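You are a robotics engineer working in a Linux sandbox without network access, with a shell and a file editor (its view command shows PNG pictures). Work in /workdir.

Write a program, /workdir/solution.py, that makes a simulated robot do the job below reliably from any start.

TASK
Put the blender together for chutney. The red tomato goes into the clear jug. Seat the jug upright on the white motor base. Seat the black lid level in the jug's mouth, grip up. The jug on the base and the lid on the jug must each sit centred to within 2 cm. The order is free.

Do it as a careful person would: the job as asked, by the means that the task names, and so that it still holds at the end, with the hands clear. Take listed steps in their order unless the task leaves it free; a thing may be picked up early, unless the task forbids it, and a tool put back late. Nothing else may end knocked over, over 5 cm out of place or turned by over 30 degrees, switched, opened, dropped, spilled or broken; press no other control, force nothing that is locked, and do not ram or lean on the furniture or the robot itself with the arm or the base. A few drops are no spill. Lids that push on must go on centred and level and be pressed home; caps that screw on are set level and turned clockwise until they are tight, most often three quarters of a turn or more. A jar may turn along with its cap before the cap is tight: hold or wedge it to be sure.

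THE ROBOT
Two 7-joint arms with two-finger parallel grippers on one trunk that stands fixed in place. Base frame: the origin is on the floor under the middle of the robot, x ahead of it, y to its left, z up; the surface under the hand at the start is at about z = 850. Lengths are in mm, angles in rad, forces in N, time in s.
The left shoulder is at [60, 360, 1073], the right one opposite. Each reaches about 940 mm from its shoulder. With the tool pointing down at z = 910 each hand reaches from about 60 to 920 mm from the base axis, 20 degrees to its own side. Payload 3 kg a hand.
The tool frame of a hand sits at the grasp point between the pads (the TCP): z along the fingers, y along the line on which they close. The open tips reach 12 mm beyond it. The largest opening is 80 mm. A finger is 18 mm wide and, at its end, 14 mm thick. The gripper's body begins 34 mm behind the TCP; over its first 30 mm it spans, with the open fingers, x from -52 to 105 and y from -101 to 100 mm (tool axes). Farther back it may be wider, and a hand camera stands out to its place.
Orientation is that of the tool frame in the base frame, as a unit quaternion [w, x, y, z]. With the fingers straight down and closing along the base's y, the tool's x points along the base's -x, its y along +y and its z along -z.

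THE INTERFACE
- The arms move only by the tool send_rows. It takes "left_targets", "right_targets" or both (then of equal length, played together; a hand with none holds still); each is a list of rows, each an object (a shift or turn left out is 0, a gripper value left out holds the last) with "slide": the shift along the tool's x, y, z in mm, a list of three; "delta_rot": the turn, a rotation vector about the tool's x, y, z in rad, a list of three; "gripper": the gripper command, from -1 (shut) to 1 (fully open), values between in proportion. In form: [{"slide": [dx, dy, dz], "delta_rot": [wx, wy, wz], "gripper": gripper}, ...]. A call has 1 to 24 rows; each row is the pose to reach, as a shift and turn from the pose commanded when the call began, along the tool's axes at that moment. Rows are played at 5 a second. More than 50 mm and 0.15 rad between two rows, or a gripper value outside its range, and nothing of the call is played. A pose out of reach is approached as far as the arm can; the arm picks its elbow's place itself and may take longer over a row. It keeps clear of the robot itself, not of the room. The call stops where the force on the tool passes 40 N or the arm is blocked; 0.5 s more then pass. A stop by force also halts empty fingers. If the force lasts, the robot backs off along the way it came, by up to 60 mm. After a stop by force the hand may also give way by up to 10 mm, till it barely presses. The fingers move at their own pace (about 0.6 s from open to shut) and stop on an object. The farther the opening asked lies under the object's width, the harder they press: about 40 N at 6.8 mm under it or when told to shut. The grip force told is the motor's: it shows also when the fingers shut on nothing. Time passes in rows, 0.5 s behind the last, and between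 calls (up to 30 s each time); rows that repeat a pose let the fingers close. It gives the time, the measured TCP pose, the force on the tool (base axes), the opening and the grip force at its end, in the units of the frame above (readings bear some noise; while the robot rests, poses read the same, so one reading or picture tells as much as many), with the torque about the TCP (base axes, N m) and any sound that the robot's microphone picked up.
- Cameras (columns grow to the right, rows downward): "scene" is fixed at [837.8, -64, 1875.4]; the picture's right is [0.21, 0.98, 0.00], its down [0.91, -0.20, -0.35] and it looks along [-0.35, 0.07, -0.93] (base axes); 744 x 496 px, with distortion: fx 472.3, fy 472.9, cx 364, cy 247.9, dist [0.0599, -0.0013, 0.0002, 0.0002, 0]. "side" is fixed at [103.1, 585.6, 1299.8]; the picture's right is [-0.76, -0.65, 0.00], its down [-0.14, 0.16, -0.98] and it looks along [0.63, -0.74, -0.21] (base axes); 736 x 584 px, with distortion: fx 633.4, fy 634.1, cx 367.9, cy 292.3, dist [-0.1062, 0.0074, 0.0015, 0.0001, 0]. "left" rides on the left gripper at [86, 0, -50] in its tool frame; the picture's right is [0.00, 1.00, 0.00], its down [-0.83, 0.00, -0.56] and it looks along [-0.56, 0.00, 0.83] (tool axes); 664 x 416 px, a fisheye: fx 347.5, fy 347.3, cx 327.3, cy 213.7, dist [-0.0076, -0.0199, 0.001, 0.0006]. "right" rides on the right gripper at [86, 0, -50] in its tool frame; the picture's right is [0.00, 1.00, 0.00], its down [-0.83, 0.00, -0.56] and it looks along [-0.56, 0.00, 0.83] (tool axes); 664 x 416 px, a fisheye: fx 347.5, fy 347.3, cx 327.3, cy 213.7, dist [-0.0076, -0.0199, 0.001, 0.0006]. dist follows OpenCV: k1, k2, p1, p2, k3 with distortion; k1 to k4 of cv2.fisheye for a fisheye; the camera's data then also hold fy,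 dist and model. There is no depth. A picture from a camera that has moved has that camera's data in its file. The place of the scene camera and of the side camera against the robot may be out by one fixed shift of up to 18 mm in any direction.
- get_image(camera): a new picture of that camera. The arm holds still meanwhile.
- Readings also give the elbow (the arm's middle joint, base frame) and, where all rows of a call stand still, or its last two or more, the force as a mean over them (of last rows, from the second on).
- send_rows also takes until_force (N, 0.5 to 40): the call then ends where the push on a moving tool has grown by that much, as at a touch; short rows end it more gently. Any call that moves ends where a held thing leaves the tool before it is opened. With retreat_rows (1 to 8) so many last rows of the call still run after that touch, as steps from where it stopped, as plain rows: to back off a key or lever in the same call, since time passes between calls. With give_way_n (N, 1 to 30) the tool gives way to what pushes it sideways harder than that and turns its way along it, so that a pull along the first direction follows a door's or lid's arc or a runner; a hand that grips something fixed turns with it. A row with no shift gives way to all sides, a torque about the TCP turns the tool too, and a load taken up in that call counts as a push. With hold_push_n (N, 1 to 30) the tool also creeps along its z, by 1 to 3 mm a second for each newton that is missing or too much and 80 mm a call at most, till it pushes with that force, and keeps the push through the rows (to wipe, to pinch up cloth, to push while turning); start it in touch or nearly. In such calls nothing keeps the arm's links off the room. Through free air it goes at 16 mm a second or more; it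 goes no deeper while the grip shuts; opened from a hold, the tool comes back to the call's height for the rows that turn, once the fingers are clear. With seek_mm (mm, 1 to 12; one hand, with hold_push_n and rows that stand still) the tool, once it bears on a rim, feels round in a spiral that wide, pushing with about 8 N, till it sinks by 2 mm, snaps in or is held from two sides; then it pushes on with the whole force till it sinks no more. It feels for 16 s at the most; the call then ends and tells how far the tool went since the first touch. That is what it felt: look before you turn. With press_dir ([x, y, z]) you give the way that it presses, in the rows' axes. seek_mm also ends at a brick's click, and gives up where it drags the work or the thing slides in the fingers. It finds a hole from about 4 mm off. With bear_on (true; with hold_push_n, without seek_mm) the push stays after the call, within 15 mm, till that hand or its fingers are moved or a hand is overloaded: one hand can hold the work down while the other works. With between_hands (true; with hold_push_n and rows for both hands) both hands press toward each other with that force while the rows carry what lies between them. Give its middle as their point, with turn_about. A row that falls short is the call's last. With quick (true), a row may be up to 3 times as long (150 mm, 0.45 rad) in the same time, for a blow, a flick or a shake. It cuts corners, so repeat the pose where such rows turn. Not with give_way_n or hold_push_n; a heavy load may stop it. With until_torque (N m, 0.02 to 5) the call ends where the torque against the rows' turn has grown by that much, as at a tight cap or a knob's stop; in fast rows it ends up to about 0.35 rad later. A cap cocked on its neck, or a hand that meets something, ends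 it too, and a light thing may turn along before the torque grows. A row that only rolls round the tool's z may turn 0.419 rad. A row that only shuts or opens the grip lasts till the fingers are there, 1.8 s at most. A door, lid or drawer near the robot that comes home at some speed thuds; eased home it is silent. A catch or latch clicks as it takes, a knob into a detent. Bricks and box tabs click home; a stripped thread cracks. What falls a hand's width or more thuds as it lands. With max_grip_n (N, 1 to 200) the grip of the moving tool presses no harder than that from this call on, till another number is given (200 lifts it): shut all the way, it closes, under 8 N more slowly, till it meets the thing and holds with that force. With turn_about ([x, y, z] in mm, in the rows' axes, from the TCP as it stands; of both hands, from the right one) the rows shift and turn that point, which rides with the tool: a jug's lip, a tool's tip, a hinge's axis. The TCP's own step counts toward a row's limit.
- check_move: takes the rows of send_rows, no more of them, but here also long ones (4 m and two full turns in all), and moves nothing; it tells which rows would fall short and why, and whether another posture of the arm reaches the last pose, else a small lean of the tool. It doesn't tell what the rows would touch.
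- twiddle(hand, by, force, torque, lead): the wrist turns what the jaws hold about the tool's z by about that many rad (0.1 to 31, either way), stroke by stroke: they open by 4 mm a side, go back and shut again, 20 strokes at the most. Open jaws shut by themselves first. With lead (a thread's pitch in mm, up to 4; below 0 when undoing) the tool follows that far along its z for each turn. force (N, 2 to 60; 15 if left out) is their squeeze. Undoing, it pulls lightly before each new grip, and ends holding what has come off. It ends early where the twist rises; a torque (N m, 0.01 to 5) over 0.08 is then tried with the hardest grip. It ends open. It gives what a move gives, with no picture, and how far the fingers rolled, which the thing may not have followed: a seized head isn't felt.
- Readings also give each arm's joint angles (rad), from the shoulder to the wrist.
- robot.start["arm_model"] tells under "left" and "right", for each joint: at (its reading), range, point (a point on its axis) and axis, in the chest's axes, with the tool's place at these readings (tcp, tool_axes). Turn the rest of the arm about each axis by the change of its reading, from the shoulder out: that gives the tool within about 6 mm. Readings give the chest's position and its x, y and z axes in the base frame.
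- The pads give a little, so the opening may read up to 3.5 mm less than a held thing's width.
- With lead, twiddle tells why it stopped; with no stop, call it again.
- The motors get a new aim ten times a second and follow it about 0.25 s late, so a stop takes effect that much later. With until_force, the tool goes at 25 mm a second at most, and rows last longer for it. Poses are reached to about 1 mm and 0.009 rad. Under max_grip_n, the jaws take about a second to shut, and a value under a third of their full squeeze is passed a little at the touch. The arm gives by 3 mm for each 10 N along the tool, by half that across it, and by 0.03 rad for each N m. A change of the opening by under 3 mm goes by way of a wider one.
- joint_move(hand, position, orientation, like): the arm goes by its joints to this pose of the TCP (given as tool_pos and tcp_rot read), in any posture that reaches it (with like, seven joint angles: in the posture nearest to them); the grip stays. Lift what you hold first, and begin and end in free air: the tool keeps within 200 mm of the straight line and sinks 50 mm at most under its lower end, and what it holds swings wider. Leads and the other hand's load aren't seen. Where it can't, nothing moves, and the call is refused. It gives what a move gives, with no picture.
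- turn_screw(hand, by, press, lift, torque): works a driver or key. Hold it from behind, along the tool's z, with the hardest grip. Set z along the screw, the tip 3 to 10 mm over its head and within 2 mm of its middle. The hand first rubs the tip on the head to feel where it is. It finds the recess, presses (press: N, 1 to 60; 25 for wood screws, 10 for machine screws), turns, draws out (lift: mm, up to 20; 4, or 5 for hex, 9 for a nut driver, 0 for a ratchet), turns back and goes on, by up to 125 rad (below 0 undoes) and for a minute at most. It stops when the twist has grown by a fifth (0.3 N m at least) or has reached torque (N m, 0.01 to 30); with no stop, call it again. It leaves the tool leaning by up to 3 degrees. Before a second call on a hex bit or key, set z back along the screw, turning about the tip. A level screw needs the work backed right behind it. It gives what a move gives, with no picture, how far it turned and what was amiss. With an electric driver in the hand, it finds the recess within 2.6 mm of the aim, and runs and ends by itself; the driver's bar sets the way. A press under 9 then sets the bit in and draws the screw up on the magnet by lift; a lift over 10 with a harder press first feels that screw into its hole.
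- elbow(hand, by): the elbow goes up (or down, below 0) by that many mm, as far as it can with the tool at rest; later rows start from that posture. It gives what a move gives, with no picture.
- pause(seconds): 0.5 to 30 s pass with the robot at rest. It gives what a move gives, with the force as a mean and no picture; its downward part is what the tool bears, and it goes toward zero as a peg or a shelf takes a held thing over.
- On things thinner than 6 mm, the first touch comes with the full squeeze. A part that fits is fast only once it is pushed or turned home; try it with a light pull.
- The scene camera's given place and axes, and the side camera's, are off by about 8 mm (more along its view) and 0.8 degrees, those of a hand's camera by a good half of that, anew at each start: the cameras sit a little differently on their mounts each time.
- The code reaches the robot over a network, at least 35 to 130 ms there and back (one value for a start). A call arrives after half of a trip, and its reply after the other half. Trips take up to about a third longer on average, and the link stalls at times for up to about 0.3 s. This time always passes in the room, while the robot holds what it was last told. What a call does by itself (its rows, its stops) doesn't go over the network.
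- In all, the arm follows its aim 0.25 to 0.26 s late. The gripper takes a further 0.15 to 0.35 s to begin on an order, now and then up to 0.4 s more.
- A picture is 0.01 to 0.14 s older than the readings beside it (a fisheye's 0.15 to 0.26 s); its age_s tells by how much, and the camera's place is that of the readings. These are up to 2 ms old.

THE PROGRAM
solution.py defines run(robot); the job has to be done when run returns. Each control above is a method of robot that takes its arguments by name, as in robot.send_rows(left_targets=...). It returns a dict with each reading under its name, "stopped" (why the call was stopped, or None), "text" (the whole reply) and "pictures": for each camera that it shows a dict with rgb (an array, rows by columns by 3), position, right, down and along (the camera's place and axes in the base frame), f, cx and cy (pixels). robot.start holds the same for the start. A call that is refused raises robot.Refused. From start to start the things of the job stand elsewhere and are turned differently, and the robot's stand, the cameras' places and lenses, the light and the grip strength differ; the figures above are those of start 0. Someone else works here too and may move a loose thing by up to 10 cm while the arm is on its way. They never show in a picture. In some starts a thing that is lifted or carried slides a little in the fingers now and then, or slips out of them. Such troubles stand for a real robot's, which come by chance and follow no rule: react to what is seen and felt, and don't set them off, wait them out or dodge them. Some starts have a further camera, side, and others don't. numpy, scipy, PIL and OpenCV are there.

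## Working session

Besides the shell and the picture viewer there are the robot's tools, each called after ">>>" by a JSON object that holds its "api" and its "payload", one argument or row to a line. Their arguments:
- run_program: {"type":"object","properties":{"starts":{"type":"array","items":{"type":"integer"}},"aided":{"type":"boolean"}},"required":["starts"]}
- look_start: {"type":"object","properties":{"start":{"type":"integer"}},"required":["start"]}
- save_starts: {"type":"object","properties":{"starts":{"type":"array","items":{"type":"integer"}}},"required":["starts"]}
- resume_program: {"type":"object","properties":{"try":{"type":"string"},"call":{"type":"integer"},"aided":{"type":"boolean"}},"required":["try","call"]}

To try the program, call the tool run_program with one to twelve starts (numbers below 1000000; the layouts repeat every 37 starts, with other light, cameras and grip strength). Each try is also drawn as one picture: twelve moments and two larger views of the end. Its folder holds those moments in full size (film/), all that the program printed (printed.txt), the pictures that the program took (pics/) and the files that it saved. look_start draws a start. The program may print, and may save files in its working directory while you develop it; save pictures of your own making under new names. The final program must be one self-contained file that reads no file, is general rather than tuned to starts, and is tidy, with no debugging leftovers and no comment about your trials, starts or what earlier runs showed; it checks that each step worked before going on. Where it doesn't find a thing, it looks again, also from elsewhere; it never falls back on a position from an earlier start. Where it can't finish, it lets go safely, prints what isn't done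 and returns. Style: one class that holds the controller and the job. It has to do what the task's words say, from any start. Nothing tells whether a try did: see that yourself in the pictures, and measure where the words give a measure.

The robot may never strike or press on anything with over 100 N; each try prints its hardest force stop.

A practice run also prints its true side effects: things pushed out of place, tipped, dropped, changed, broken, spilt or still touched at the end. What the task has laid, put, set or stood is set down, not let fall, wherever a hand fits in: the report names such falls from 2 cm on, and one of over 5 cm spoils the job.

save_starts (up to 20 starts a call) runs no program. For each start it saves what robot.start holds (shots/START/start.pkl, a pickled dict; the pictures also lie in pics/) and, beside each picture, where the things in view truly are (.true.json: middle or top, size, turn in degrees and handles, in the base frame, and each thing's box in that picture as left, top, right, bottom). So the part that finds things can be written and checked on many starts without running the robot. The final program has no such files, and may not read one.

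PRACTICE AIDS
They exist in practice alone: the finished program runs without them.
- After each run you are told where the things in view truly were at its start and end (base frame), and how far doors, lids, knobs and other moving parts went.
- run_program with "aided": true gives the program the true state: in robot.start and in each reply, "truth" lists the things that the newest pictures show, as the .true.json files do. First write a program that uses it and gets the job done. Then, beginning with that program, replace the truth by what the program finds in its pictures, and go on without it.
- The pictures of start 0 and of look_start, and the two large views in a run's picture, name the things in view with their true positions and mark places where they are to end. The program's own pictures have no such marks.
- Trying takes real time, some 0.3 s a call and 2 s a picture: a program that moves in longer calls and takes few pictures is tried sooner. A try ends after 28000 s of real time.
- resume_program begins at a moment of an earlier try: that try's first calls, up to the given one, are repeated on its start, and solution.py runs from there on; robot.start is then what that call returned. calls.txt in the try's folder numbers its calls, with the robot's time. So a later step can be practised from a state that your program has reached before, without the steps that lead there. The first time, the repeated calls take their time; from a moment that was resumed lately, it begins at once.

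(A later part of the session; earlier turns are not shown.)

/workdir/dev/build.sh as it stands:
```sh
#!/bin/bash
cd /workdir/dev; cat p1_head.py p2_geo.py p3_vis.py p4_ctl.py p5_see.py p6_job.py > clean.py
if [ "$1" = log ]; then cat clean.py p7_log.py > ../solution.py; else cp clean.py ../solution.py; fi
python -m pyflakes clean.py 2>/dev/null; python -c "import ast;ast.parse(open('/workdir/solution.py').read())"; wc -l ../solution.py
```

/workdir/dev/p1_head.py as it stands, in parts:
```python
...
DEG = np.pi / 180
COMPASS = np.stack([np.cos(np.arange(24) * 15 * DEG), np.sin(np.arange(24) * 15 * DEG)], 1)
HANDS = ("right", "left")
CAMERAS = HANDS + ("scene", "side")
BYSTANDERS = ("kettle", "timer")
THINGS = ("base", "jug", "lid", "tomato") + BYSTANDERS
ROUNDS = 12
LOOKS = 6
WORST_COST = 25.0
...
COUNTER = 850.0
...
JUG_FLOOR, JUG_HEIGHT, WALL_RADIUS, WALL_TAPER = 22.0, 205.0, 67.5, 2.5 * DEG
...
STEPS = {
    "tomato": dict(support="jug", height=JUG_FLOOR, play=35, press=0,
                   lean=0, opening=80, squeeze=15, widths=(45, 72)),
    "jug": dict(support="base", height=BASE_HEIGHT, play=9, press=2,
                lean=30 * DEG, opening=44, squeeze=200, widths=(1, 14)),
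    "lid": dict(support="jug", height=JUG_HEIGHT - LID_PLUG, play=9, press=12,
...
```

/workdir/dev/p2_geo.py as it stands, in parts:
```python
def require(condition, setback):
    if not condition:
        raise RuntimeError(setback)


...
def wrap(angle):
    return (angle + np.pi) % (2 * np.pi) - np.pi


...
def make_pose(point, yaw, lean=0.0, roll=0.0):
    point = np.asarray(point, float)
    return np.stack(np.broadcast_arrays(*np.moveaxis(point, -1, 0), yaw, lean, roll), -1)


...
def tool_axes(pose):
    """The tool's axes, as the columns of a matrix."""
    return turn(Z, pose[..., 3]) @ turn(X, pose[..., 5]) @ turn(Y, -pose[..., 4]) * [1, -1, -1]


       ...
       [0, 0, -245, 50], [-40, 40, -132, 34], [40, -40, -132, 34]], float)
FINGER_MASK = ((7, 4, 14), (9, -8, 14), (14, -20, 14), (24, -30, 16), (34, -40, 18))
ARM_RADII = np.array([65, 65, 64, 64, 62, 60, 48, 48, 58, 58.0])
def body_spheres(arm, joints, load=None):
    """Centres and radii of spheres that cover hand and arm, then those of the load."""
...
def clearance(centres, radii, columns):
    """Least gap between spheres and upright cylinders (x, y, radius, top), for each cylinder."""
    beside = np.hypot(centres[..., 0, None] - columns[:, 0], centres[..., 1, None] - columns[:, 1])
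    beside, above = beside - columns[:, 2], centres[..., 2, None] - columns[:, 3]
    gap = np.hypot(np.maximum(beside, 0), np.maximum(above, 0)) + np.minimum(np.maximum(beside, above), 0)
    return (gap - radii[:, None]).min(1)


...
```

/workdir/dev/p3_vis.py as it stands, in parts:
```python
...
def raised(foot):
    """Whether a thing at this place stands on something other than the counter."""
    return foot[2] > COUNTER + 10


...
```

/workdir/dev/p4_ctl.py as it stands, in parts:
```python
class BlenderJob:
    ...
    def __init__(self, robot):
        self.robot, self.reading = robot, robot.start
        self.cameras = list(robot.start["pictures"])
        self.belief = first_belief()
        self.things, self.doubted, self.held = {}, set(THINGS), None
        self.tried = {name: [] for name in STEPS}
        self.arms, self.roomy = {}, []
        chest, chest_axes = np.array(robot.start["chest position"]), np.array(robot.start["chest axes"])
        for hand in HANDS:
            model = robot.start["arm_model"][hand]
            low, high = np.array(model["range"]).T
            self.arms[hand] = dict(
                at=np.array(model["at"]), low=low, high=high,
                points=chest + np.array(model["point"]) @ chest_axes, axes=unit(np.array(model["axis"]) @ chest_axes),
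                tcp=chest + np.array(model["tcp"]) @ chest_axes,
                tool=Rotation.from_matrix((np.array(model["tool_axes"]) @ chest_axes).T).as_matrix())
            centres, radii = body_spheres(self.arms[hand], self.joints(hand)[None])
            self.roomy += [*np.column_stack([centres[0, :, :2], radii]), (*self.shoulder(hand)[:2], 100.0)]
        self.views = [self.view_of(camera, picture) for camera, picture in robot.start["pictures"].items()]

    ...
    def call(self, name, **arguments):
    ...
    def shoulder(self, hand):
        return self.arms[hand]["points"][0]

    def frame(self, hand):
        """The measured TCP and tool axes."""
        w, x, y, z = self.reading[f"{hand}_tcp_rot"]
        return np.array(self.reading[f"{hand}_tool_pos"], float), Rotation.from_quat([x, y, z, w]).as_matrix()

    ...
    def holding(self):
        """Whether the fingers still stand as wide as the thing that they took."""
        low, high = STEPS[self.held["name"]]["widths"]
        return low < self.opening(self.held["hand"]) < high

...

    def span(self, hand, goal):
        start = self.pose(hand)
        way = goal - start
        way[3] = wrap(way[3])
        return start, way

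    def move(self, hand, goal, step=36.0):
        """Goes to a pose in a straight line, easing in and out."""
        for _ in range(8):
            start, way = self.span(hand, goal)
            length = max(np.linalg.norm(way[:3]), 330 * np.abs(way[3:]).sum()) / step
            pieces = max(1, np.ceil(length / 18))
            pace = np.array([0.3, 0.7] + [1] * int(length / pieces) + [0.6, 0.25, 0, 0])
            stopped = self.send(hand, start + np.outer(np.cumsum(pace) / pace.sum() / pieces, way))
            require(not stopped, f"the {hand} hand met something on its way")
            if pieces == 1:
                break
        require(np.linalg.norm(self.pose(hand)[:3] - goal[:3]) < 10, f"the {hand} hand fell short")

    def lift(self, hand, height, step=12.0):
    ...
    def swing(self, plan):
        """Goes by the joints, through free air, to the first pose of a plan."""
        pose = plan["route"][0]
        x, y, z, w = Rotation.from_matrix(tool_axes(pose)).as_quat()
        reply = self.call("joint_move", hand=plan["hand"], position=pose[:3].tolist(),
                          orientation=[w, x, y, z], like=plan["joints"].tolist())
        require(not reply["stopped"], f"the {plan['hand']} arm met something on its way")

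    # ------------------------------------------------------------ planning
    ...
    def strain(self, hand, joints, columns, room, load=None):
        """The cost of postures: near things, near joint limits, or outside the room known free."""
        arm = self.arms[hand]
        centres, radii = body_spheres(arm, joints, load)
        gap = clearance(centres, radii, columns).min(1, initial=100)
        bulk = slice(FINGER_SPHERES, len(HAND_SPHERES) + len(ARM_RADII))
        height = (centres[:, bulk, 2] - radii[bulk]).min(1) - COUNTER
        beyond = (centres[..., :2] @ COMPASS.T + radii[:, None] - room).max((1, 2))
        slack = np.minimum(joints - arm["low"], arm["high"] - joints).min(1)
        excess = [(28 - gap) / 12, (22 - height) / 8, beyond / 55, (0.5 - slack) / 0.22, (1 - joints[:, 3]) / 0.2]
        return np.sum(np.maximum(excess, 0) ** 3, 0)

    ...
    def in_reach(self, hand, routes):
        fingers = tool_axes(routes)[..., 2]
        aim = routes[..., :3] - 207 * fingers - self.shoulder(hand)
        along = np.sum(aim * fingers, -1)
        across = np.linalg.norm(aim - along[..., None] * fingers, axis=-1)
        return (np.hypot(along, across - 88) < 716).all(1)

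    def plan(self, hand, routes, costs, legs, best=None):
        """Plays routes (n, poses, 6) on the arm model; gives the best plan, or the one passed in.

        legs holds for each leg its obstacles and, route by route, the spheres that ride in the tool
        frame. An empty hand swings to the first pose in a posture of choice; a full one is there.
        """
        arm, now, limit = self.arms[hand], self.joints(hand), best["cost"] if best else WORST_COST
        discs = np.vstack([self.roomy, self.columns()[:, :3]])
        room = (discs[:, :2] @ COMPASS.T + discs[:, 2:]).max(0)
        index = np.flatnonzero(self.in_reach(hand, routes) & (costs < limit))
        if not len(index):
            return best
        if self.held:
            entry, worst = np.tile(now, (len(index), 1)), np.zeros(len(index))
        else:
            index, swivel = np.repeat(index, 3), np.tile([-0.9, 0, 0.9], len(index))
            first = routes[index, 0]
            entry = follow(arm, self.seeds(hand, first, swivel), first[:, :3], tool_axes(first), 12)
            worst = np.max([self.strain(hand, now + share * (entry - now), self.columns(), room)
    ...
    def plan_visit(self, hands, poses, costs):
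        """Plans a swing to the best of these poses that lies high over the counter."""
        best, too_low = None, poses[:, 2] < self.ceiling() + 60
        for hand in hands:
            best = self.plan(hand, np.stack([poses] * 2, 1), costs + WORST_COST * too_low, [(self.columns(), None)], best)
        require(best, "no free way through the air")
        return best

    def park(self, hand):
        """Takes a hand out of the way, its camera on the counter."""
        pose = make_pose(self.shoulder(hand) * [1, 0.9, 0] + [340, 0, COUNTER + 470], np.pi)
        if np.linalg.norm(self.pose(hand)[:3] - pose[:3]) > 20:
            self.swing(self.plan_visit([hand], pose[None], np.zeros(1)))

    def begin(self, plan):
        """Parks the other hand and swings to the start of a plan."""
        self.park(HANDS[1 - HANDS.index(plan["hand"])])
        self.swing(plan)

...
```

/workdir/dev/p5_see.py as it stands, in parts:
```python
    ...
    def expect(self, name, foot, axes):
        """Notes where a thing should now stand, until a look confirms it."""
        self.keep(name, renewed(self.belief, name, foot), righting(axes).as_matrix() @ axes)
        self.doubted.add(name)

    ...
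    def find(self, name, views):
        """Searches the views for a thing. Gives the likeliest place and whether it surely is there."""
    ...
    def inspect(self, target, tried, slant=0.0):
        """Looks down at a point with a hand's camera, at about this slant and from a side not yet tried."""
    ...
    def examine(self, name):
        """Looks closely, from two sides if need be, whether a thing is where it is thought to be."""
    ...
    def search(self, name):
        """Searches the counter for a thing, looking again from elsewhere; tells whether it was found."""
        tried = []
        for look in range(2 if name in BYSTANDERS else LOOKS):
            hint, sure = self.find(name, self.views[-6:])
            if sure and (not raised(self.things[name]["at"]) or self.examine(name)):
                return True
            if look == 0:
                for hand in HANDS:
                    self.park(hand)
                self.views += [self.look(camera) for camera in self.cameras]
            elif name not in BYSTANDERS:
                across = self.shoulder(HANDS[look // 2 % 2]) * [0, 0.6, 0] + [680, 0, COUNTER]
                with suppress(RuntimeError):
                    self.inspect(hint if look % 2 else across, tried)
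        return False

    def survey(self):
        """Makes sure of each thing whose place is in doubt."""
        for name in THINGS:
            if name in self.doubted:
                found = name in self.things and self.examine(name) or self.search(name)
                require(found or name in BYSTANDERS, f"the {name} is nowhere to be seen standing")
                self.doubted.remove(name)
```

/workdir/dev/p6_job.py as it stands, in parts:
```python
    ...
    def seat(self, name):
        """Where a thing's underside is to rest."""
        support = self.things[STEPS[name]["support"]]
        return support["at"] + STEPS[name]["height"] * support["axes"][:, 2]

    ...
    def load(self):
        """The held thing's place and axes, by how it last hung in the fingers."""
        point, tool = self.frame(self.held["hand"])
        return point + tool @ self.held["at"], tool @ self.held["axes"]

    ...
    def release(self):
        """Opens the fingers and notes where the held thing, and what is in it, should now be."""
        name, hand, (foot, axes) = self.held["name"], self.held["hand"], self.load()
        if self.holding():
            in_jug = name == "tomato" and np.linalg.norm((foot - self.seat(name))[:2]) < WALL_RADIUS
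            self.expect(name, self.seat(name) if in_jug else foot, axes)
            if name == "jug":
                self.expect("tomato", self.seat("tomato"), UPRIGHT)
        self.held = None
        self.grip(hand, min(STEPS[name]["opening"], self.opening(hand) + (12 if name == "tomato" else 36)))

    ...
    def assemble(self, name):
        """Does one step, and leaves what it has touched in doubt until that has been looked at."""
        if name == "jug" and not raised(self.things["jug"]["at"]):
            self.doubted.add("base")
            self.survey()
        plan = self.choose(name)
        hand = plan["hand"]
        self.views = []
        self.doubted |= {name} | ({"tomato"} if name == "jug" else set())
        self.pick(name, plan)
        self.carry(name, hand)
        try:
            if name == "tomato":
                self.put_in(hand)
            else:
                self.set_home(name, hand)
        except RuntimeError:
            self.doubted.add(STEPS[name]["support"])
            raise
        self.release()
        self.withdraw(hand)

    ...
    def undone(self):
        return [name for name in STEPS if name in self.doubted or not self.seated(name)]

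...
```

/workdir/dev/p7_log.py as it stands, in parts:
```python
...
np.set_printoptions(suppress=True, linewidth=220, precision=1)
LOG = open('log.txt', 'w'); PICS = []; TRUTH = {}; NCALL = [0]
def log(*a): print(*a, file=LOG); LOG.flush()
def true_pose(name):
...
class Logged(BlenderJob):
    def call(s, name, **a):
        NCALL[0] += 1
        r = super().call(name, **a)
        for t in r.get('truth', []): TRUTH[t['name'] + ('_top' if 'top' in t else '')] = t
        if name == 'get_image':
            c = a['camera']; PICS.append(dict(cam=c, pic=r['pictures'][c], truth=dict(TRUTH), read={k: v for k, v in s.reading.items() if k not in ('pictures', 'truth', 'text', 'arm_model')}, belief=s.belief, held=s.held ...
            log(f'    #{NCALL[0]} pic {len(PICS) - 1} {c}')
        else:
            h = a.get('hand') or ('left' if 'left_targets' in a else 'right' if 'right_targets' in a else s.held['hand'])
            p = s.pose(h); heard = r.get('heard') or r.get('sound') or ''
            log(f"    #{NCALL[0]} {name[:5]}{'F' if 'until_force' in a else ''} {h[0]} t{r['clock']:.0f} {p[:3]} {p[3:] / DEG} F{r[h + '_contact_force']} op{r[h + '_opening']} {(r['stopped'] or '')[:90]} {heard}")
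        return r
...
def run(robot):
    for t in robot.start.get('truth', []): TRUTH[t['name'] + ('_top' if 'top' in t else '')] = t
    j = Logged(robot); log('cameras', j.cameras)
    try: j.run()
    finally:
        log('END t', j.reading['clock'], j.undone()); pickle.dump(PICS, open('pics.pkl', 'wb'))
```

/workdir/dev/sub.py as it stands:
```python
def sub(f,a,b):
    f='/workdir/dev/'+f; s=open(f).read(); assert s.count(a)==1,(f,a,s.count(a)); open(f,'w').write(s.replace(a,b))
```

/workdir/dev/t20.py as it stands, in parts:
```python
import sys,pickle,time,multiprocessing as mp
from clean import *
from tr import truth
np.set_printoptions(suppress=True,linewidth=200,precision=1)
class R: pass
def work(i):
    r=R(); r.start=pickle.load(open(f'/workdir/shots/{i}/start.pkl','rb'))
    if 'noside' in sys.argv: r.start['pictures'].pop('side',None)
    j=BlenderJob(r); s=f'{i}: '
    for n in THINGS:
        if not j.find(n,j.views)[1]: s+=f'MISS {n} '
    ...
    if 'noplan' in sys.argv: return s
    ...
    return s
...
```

```bash
cd /workdir/dev; export OMP_NUM_THREADS=1; cp -r /workdir/dev /tmp/dev_bak_$(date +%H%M) 2>/dev/null; python - <<'E'
from sub import sub
sub('p4_ctl.py','''        self.tried = {name: [] for name in STEPS}
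''','''        self.tried = {name: [] for name in STEPS}
        self.barred = {hand: [] for hand in HANDS}
''')
sub('p4_ctl.py','''    def frame(self, hand):''','''    def berth(self, hand):
        """The pose in which a hand waits out of the way, its camera on the counter."""
        return make_pose(self.shoulder(hand) * [1, 0.9, 0] + [340, 0, COUNTER + 470], np.pi)

    def frame(self, hand):''')
sub('p4_ctl.py','''    def move(self, hand, goal, step=36.0):
        """Goes to a pose in a straight line, easing in and out."""
        for _ in range(8):''','''    def move(self, hand, goal, step=36.0):
        """Goes to a pose in a straight line, easing in and out."""
        for _ in range(8):''')
sub('p4_ctl.py','''            require(not stopped, f"the {hand} hand met something on its way")
            if pieces == 1:
                break
        require(np.linalg.norm(self.pose(hand)[:3] - goal[:3]) < 10, f"the {hand} hand fell short")
''','''            if stopped or pieces == 1:
                break
        self.confirm(hand, goal, stopped)
''')
sub('p4_ctl.py','''    def span(self, hand, goal):''','''    def confirm(self, hand, goal, stopped):
        """Checks that a hand has got to a pose; if not, later plans keep away from that pose."""
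        if stopped or np.linalg.norm(self.pose(hand)[:3] - goal[:3]) > 10:
            self.barred[hand].append(goal)
            raise RuntimeError(f"the {hand} hand did not get to {goal[:3].round()}")

    def span(self, hand, goal):''')
sub('p4_ctl.py','''        pose = plan["route"][0]
        x, y, z, w = Rotation.from_matrix(tool_axes(pose)).as_quat()
        reply = self.call("joint_move", hand=plan["hand"], position=pose[:3].tolist(),
                          orientation=[w, x, y, z], like=plan["joints"].tolist())
        require(not reply["stopped"], f"the {plan['hand']} arm met something on its way")
''','''        hand, pose, stopped = plan["hand"], plan["route"][0], True
        x, y, z, w = Rotation.from_matrix(tool_axes(pose)).as_quat()
        with suppress(RuntimeError):
            stopped = self.call("joint_move", hand=hand, position=pose[:3].tolist(),
                                orientation=[w, x, y, z], like=plan["joints"].tolist())["stopped"]
        self.confirm(hand, pose, stopped)
''')
sub('p4_ctl.py','''        """The cost of postures: near things, near joint limits, or outside the room known free."""
        arm = self.arms[hand]
        centres, radii = body_spheres(arm, joints, load)
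        gap = clearance(centres, radii, columns).min(1, initial=100)
''','''        """The cost of postures: near things, the waiting hand or joint limits, or outside the room known free."""
        arm, berth = self.arms[hand], self.berth(OTHER[hand])
        centres, radii = body_spheres(arm, joints, load)
        gap = clearance(centres, radii, columns).min(1, initial=100)
        for *centre, radius in WAITING_SPHERES:
            apart = np.linalg.norm(centres - berth[:3] - tool_axes(berth) @ centre, axis=-1)
            gap = np.minimum(gap, (apart - radii - radius).min(1))
''')
sub('p4_ctl.py','''        index = np.flatnonzero(self.in_reach(hand, routes) & (costs < limit))
''','''        for pose in self.barred[hand]:
            apart = np.concatenate([(routes - pose)[..., :3] / 70, wrap(routes - pose)[..., 3:] / (30 * DEG)], -1)
            costs = costs + 8 * np.exp(-np.sum(apart ** 2, -1)).max(1)
        index = np.flatnonzero(self.in_reach(hand, routes) & (costs < limit))
''')
sub('p4_ctl.py','''        """Takes a hand out of the way, its camera on the counter."""
        pose = make_pose(self.shoulder(hand) * [1, 0.9, 0] + [340, 0, COUNTER + 470], np.pi)
        if np.linalg.norm(self.pose(hand)[:3] - pose[:3]) > 20:
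            self.swing(self.plan_visit([hand], pose[None], np.zeros(1)))
''','''        if np.linalg.norm((self.pose(hand) - self.berth(hand))[:3]) > 20:
            self.swing(self.plan_visit([hand], self.berth(hand)[None], np.zeros(1)))
''')
sub('p4_ctl.py','''self.park(HANDS[1 - HANDS.index(plan["hand"])])''','''self.park(OTHER[plan["hand"]])''')
sub('p1_head.py','''HANDS = ("right", "left")
''','''HANDS = ("right", "left")
OTHER = dict(zip(HANDS, HANDS[::-1]))
''')
sub('p2_geo.py','''FINGER_MASK =''','''WAITING_SPHERES = ((0, 55, -55, 68), (0, -55, -55, 68), (70, 0, -70, 60), (0, 0, -150, 85), (0, 0, -260, 85))
FINGER_MASK =''')
E
cat sub.py; ./build.sh log; time python t20.py $(seq 0 33) 35 36 > /tmp/t20_new.txt; cat /tmp/t20_new.txt
```

```text
def sub(f,a,b):
    f='/workdir/dev/'+f; s=open(f).read(); assert s.count(a)==1,(f,a,s.count(a)); open(f,'w').write(s.replace(a,b))
1185 ../solution.py
0: | tomato l c0.4 [195.   0.] [195.   0.] up90 1.2s | jug r c0.2 [ 0. 35.] [ 0. 35.] up30 0.8s | lid r c0.7 [300.  35.] [340.  35.] up37 0.4s 
1: | tomato l c0.6 [270.  15.] [250.   0.] up90 1.8s | jug r c0.2 [330.  35.] [330.  35.] up30 0.4s | lid r c1.7 [330.  49.] [350.  49.] up37 0.3s 
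2: | tomato l c0.2 [225.   0.] [225.   0.] up90 4.3s | jug r c0.2 [ 0. 35.] [ 0. 35.] up30 0.5s | lid r c0.8 [345.  35.] [365.  35.] up37 0.2s 
3: | tomato l c0.2 [120.   0.] [120.   0.] up90 3.8s | jug r c0.2 [ 0. 35.] [ 0. 35.] up30 0.7s | lid r c0.7 [300.  35.] [340.  35.] up37 0.4s 
4: | tomato l c0.2 [180.   0.] [180.   0.] up90 4.5s | jug r c0.2 [15. 35.] [15. 35.] up30 0.5s | lid r c1.2 [315.  42.] [355.  42.] up37 0.3s 
5: | tomato l c0.2 [180.   0.] [180.   0.] up90 4.6s | jug r c0.2 [ 0. 35.] [ 0. 35.] up30 0.6s | lid r c1.0 [330.  35.] [370.  35.] up37 0.3s 
6: | tomato l c0.2 [195.   0.] [195.   0.] up90 1.9s | jug r c0.2 [ 0. 35.] [ 0. 35.] up30 0.8s | lid r c0.7 [330.  35.] [330.  35.] up37 0.4s 
7: | tomato l c0.2 [135.   0.] [135.   0.] up90 4.7s | jug r c0.2 [ 0. 25.] [ 0. 25.] up30 1.1s | lid r c0.3 [ 0. 25.] [ 0. 25.] up37 0.4s 
8: | tomato l c0.1 [195.   0.] [195.   0.] up90 4.5s | jug r c0.2 [345.  25.] [345.  25.] up30 1.1s | lid r c0.3 [345.  25.] [345.  25.] up37 0.4s 
9: | tomato l c0.2 [180.   0.] [180.   0.] up90 1.6s | jug r c0.2 [ 0. 35.] [ 0. 35.] up30 0.7s | lid r c0.8 [315.  35.] [355.  35.] up37 0.3s 
10: | tomato l c0.2 [195.   0.] [195.   0.] up90 4.2s | jug r c0.2 [ 0. 35.] [ 0. 35.] up30 0.6s | lid r c0.8 [300.  35.] [360.  35.] up37 0.3s 
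11: | tomato l c0.2 [195.   0.] [195.   0.] up90 4.2s | jug r c0.3 [15. 35.] [15. 35.] up30 0.4s | lid r c1.2 [315.  42.] [355.  42.] up37 0.2s 
12: | tomato l c3.6 [225.  49.] [225.   0.] up90 10.0s | jug r c0.2 [15. 35.] [15. 35.] up30 0.7s | lid r c0.8 [315.  35.] [355.  35.] up37 0.3s 
13: | tomato l c0.2 [195.   0.] [195.   0.] up90 4.1s | jug r c0.3 [ 0. 35.] [20. 35.] up30 0.5s | lid r c1.2 [300.  42.] [360.  42.] up37 0.3s 
14: | tomato l c0.2 [180.   0.] [180.   0.] up90 4.8s | jug r c0.2 [ 0. 25.] [ 0. 25.] up30 1.1s | lid r c0.4 [330.  25.] [350.  25.] up37 0.3s 
15: | tomato l c0.5 [195.   0.] [195.   0.] up90 2.0s | jug r c0.7 [ 0. 49.] [-20.  49.] up30 0.3s | lid r c3.3 [330.  55.] [370.  55.] up37 0.3s 
16: | tomato l c1.9 [255.  35.] [235.   0.] up90 7.1s | jug r c0.3 [ 0. 35.] [ 0. 35.] up30 0.8s | lid r c0.7 [345.  35.] [345.  35.] up37 0.3s 
17: | tomato l c0.2 [180.   0.] [180.   0.] up90 5.6s | jug r c0.2 [ 0. 35.] [ 0. 35.] up30 0.7s | lid r c0.7 [345.  35.] [345.  35.] up37 0.3s 
18: | tomato r c0.9 [165.   0.] [145.   0.] up90 4.0s | jug r c0.4 [285.  25.] [285.  25.] up30 2.8s | lid r c4.2 [150.  15.] [150.  15.] up37 4.7s 
19: | tomato l c0.2 [195.   0.] [195.   0.] up90 4.4s | jug r c0.4 [330.  42.] [330.  42.] up30 0.3s | lid r c2.4 [270.  49.] [370.  49.] up37 0.3s 
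20: | tomato l c3.5 [225.  49.] [225.   0.] up90 8.0s | jug r c0.3 [330.  35.] [330.  35.] up30 0.4s | lid r c1.7 [315.  42.] [375.  42.] up37 0.4s 
21: | tomato l c0.3 [105.   0.] [105.   0.] up90 3.6s | jug r c0.2 [ 0. 35.] [ 0. 35.] up30 1.9s | lid r c0.1 [330.  15.] [330.  15.] up37 0.5s 
22: | tomato l c0.2 [180.   0.] [180.   0.] up90 4.9s | jug r c0.2 [ 0. 35.] [ 0. 35.] up30 0.8s | lid r c0.7 [300.  35.] [340.  35.] up37 0.4s 
23: | tomato l c1.5 [225.  25.] [225.   0.] up90 4.1s | jug r c0.3 [15. 35.] [15. 35.] up30 0.7s | lid r c0.8 [315.  35.] [355.  35.] up37 0.3s 
24: | tomato l c0.2 [180.   0.] [180.   0.] up90 4.7s | jug r c0.2 [ 0. 35.] [ 0. 35.] up30 0.9s | lid r c0.7 [315.  35.] [335.  35.] up37 0.5s 
25: | tomato l c0.2 [195.   0.] [195.   0.] up90 4.6s | jug r c0.3 [330.  35.] [330.  35.] up30 0.6s | lid r c1.2 [330.  42.] [370.  42.] up37 0.3s 
26: | tomato l c1.4 [210.   0.] [210.   0.] up90 1.5s | jug r c0.2 [15. 35.] [15. 35.] up30 0.5s | lid r c1.0 [330.  35.] [370.  35.] up37 0.3s 
27: | tomato r c0.5 [165.  15.] [165.   0.] up90 5.7s | jug r c0.2 [300.  25.] [300.  25.] up30 3.7s | lid r c8.8 [105.   0.] [105.   0.] up37 5.2s 
28: | tomato l c0.2 [180.   0.] [180.   0.] up90 4.2s | jug r c0.2 [ 0. 35.] [ 0. 35.] up30 0.6s | lid r c0.8 [315.  35.] [355.  35.] up37 0.3s 
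29: | tomato l c0.2 [195.   0.] [195.   0.] up90 1.9s | jug r c0.3 [15. 35.] [15. 35.] up30 0.5s | lid r c1.2 [330.  42.] [370.  42.] up37 0.2s 
30: | tomato l c1.7 [285.  25.] [245.   0.] up90 4.0s | jug r c0.2 [ 0. 35.] [ 0. 35.] up30 1.2s | lid r c0.3 [330.  25.] [330.  25.] up37 0.6s 
31: | tomato l c1.1 [105.   0.] [105.   0.] up90 2.7s | jug r c0.2 [ 0. 35.] [ 0. 35.] up30 0.8s | lid r c0.7 [315.  35.] [335.  35.] up37 0.5s 
32: | tomato l c0.4 [105.   0.] [105.   0.] up90 2.9s | jug r c0.2 [ 0. 35.] [ 0. 35.] up30 0.7s | lid r c0.7 [330.  35.] [350.  35.] up37 0.3s 
33: | tomato l c0.1 [195.   0.] [195.   0.] up90 4.7s | jug r c0.3 [ 0. 35.] [ 0. 35.] up30 0.9s | lid r c0.6 [345.  25.] [365.  25.] up37 0.4s 
35: | tomato l c0.5 [195.  15.] [195.   0.] up90 4.1s | jug r c0.3 [330.  35.] [330.  35.] up30 0.5s | lid r c1.1 [ 0. 42.] [ 0. 42.] up37 0.3s 
36: | tomato r c0.5 [255.  15.] [255.   0.] up90 4.8s | jug r c0.2 [300.  25.] [300.  25.] up30 3.7s | lid r c1.5 [150.  25.] [150.  25.] up37 3.2s 
real	4m44.782s
user	8m57.629s
sys	0m6.457s
```

```bash
cd /workdir/dev; export OMP_NUM_THREADS=1; python - <<'E'
from sub import sub
sub('p6_job.py','''        """Opens the fingers and notes where the held thing, and what is in it, should now be."""
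        name, hand, (foot, axes) = self.held["name"], self.held["hand"], self.load()
        if self.holding():
            in_jug = name == "tomato" and np.linalg.norm((foot - self.seat(name))[:2]) < WALL_RADIUS
            self.expect(name, self.seat(name) if in_jug else foot, axes)
            if name == "jug":
                self.expect("tomato", self.seat("tomato"), UPRIGHT)
''','''        """Opens the fingers and notes where the held thing should now be."""
        name, hand = self.held["name"], self.held["hand"]
        if self.holding():
            self.expect(name, *self.load())
''')
sub('p5_see.py','''        """Makes sure of each thing whose place is in doubt."""
        for name in THINGS:
            if name in self.doubted:
                found = name in self.things and self.examine(name) or self.search(name)
                require(found or name in BYSTANDERS, f"the {name} is nowhere to be seen standing")
                self.doubted.remove(name)
''','''        """Makes sure of each thing whose place is in doubt; tells whether the job's things were all found."""
        for name in [name for name in THINGS if name in self.doubted]:
            known = name in self.things
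            if known and name == "tomato" and raised(self.things[name]["at"]):
                self.expect(name, self.seat(name), UPRIGHT)
            if not (known and self.examine(name) or self.search(name) or name in BYSTANDERS):
                print(f"The {name} is nowhere to be seen standing.")
                return False
            self.doubted.remove(name)
        return True
''')
sub('p6_job.py','''            self.doubted.add("base")
            self.survey()
''','''            self.doubted.add("base")
            require(self.survey(), "the jug has nowhere to go")
''')
sub('p6_job.py','''                self.survey()
                if not self.undone():
                    break
''','''                if not self.survey() or not self.undone():
                    break
''')
sub('p5_see.py','''        tried = []
        for look in range(2 if name in BYSTANDERS else LOOKS):
            hint, sure = self.find(name, self.views[-6:])
            if sure and (not raised(self.things[name]["at"]) or self.examine(name)):
                return True
            if look == 0:
                for hand in HANDS:
                    self.park(hand)
                self.views += [self.look(camera) for camera in self.cameras]
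            elif name not in BYSTANDERS:
                across = self.shoulder(HANDS[look // 2 % 2]) * [0, 0.6, 0] + [680, 0, COUNTER]
                with suppress(RuntimeError):
                    self.inspect(hint if look % 2 else across, tried)
        return False
''','''        tried, hint = [], None
        for look in range(2 if name in BYSTANDERS else LOOKS):
            if look == 1:
                for hand in HANDS:
                    self.park(hand)
                self.views += [self.look(camera) for camera in self.cameras]
            elif look > 1:
                across = self.shoulder(HANDS[look // 2 % 2]) * [0, 0.6, 0] + [680, 0, COUNTER]
                with suppress(RuntimeError):
                    self.inspect(across if look % 2 else hint, tried)
            hint, sure = self.find(name, self.views[-6:])
            if sure and (not raised(self.things[name]["at"]) or self.examine(name)):
                return True
        return False
''')
sub('p1_head.py','LOOKS = 6','LOOKS = 9')
E
./build.sh log; time python t20.py $(seq 0 33) 35 36 73 noside noplan | grep MISS
```

```text
1185 ../solution.py
18: MISS base 
36: MISS lid 
73: MISS lid 
real	2m3.509s
user	4m1.039s
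sys	0m0.290s
```

```bash
cd /workdir/dev; python - <<'E'
from sub import sub
sub('p7_log.py','''    j = Logged(robot); log''','''    if NOSIDE: robot.start['pictures'].pop('side', None)
    j = Logged(robot); log''')
sub('p7_log.py','''NCALL = [0]
''','''NCALL = [0]; NOSIDE = False
''')
sub('p7_log.py','''        r = super().call(name, **a)
''','''        try: r = super().call(name, **a)
        except RuntimeError as e: log('    REFUSED', name, e, a if name == 'joint_move' else ''); raise
''')
E
cat > build.sh <<'E'
#!/bin/bash
cd /workdir/dev; cat p1_head.py p2_geo.py p3_vis.py p4_ctl.py p5_see.py p6_job.py > clean.py
if [ "$1" = log ]; then cat clean.py p7_log.py > ../solution.py; else cp clean.py ../solution.py; fi
if [ "$2" = noside ]; then sed -i 's/NOSIDE = False/NOSIDE = True/' ../solution.py; fi
python -m pyflakes clean.py 2>/dev/null; python -c "import ast;ast.parse(open('/workdir/solution.py').read())"; wc -l ../solution.py
E
./build.sh log noside; grep -n "NOSIDE" ../solution.py
```

```text
1187 ../solution.py
1134:LOG = open('log.txt', 'w'); PICS = []; TRUTH = {}; NCALL = [0]; NOSIDE = True
1183:    if NOSIDE: robot.start['pictures'].pop('side', None)
```

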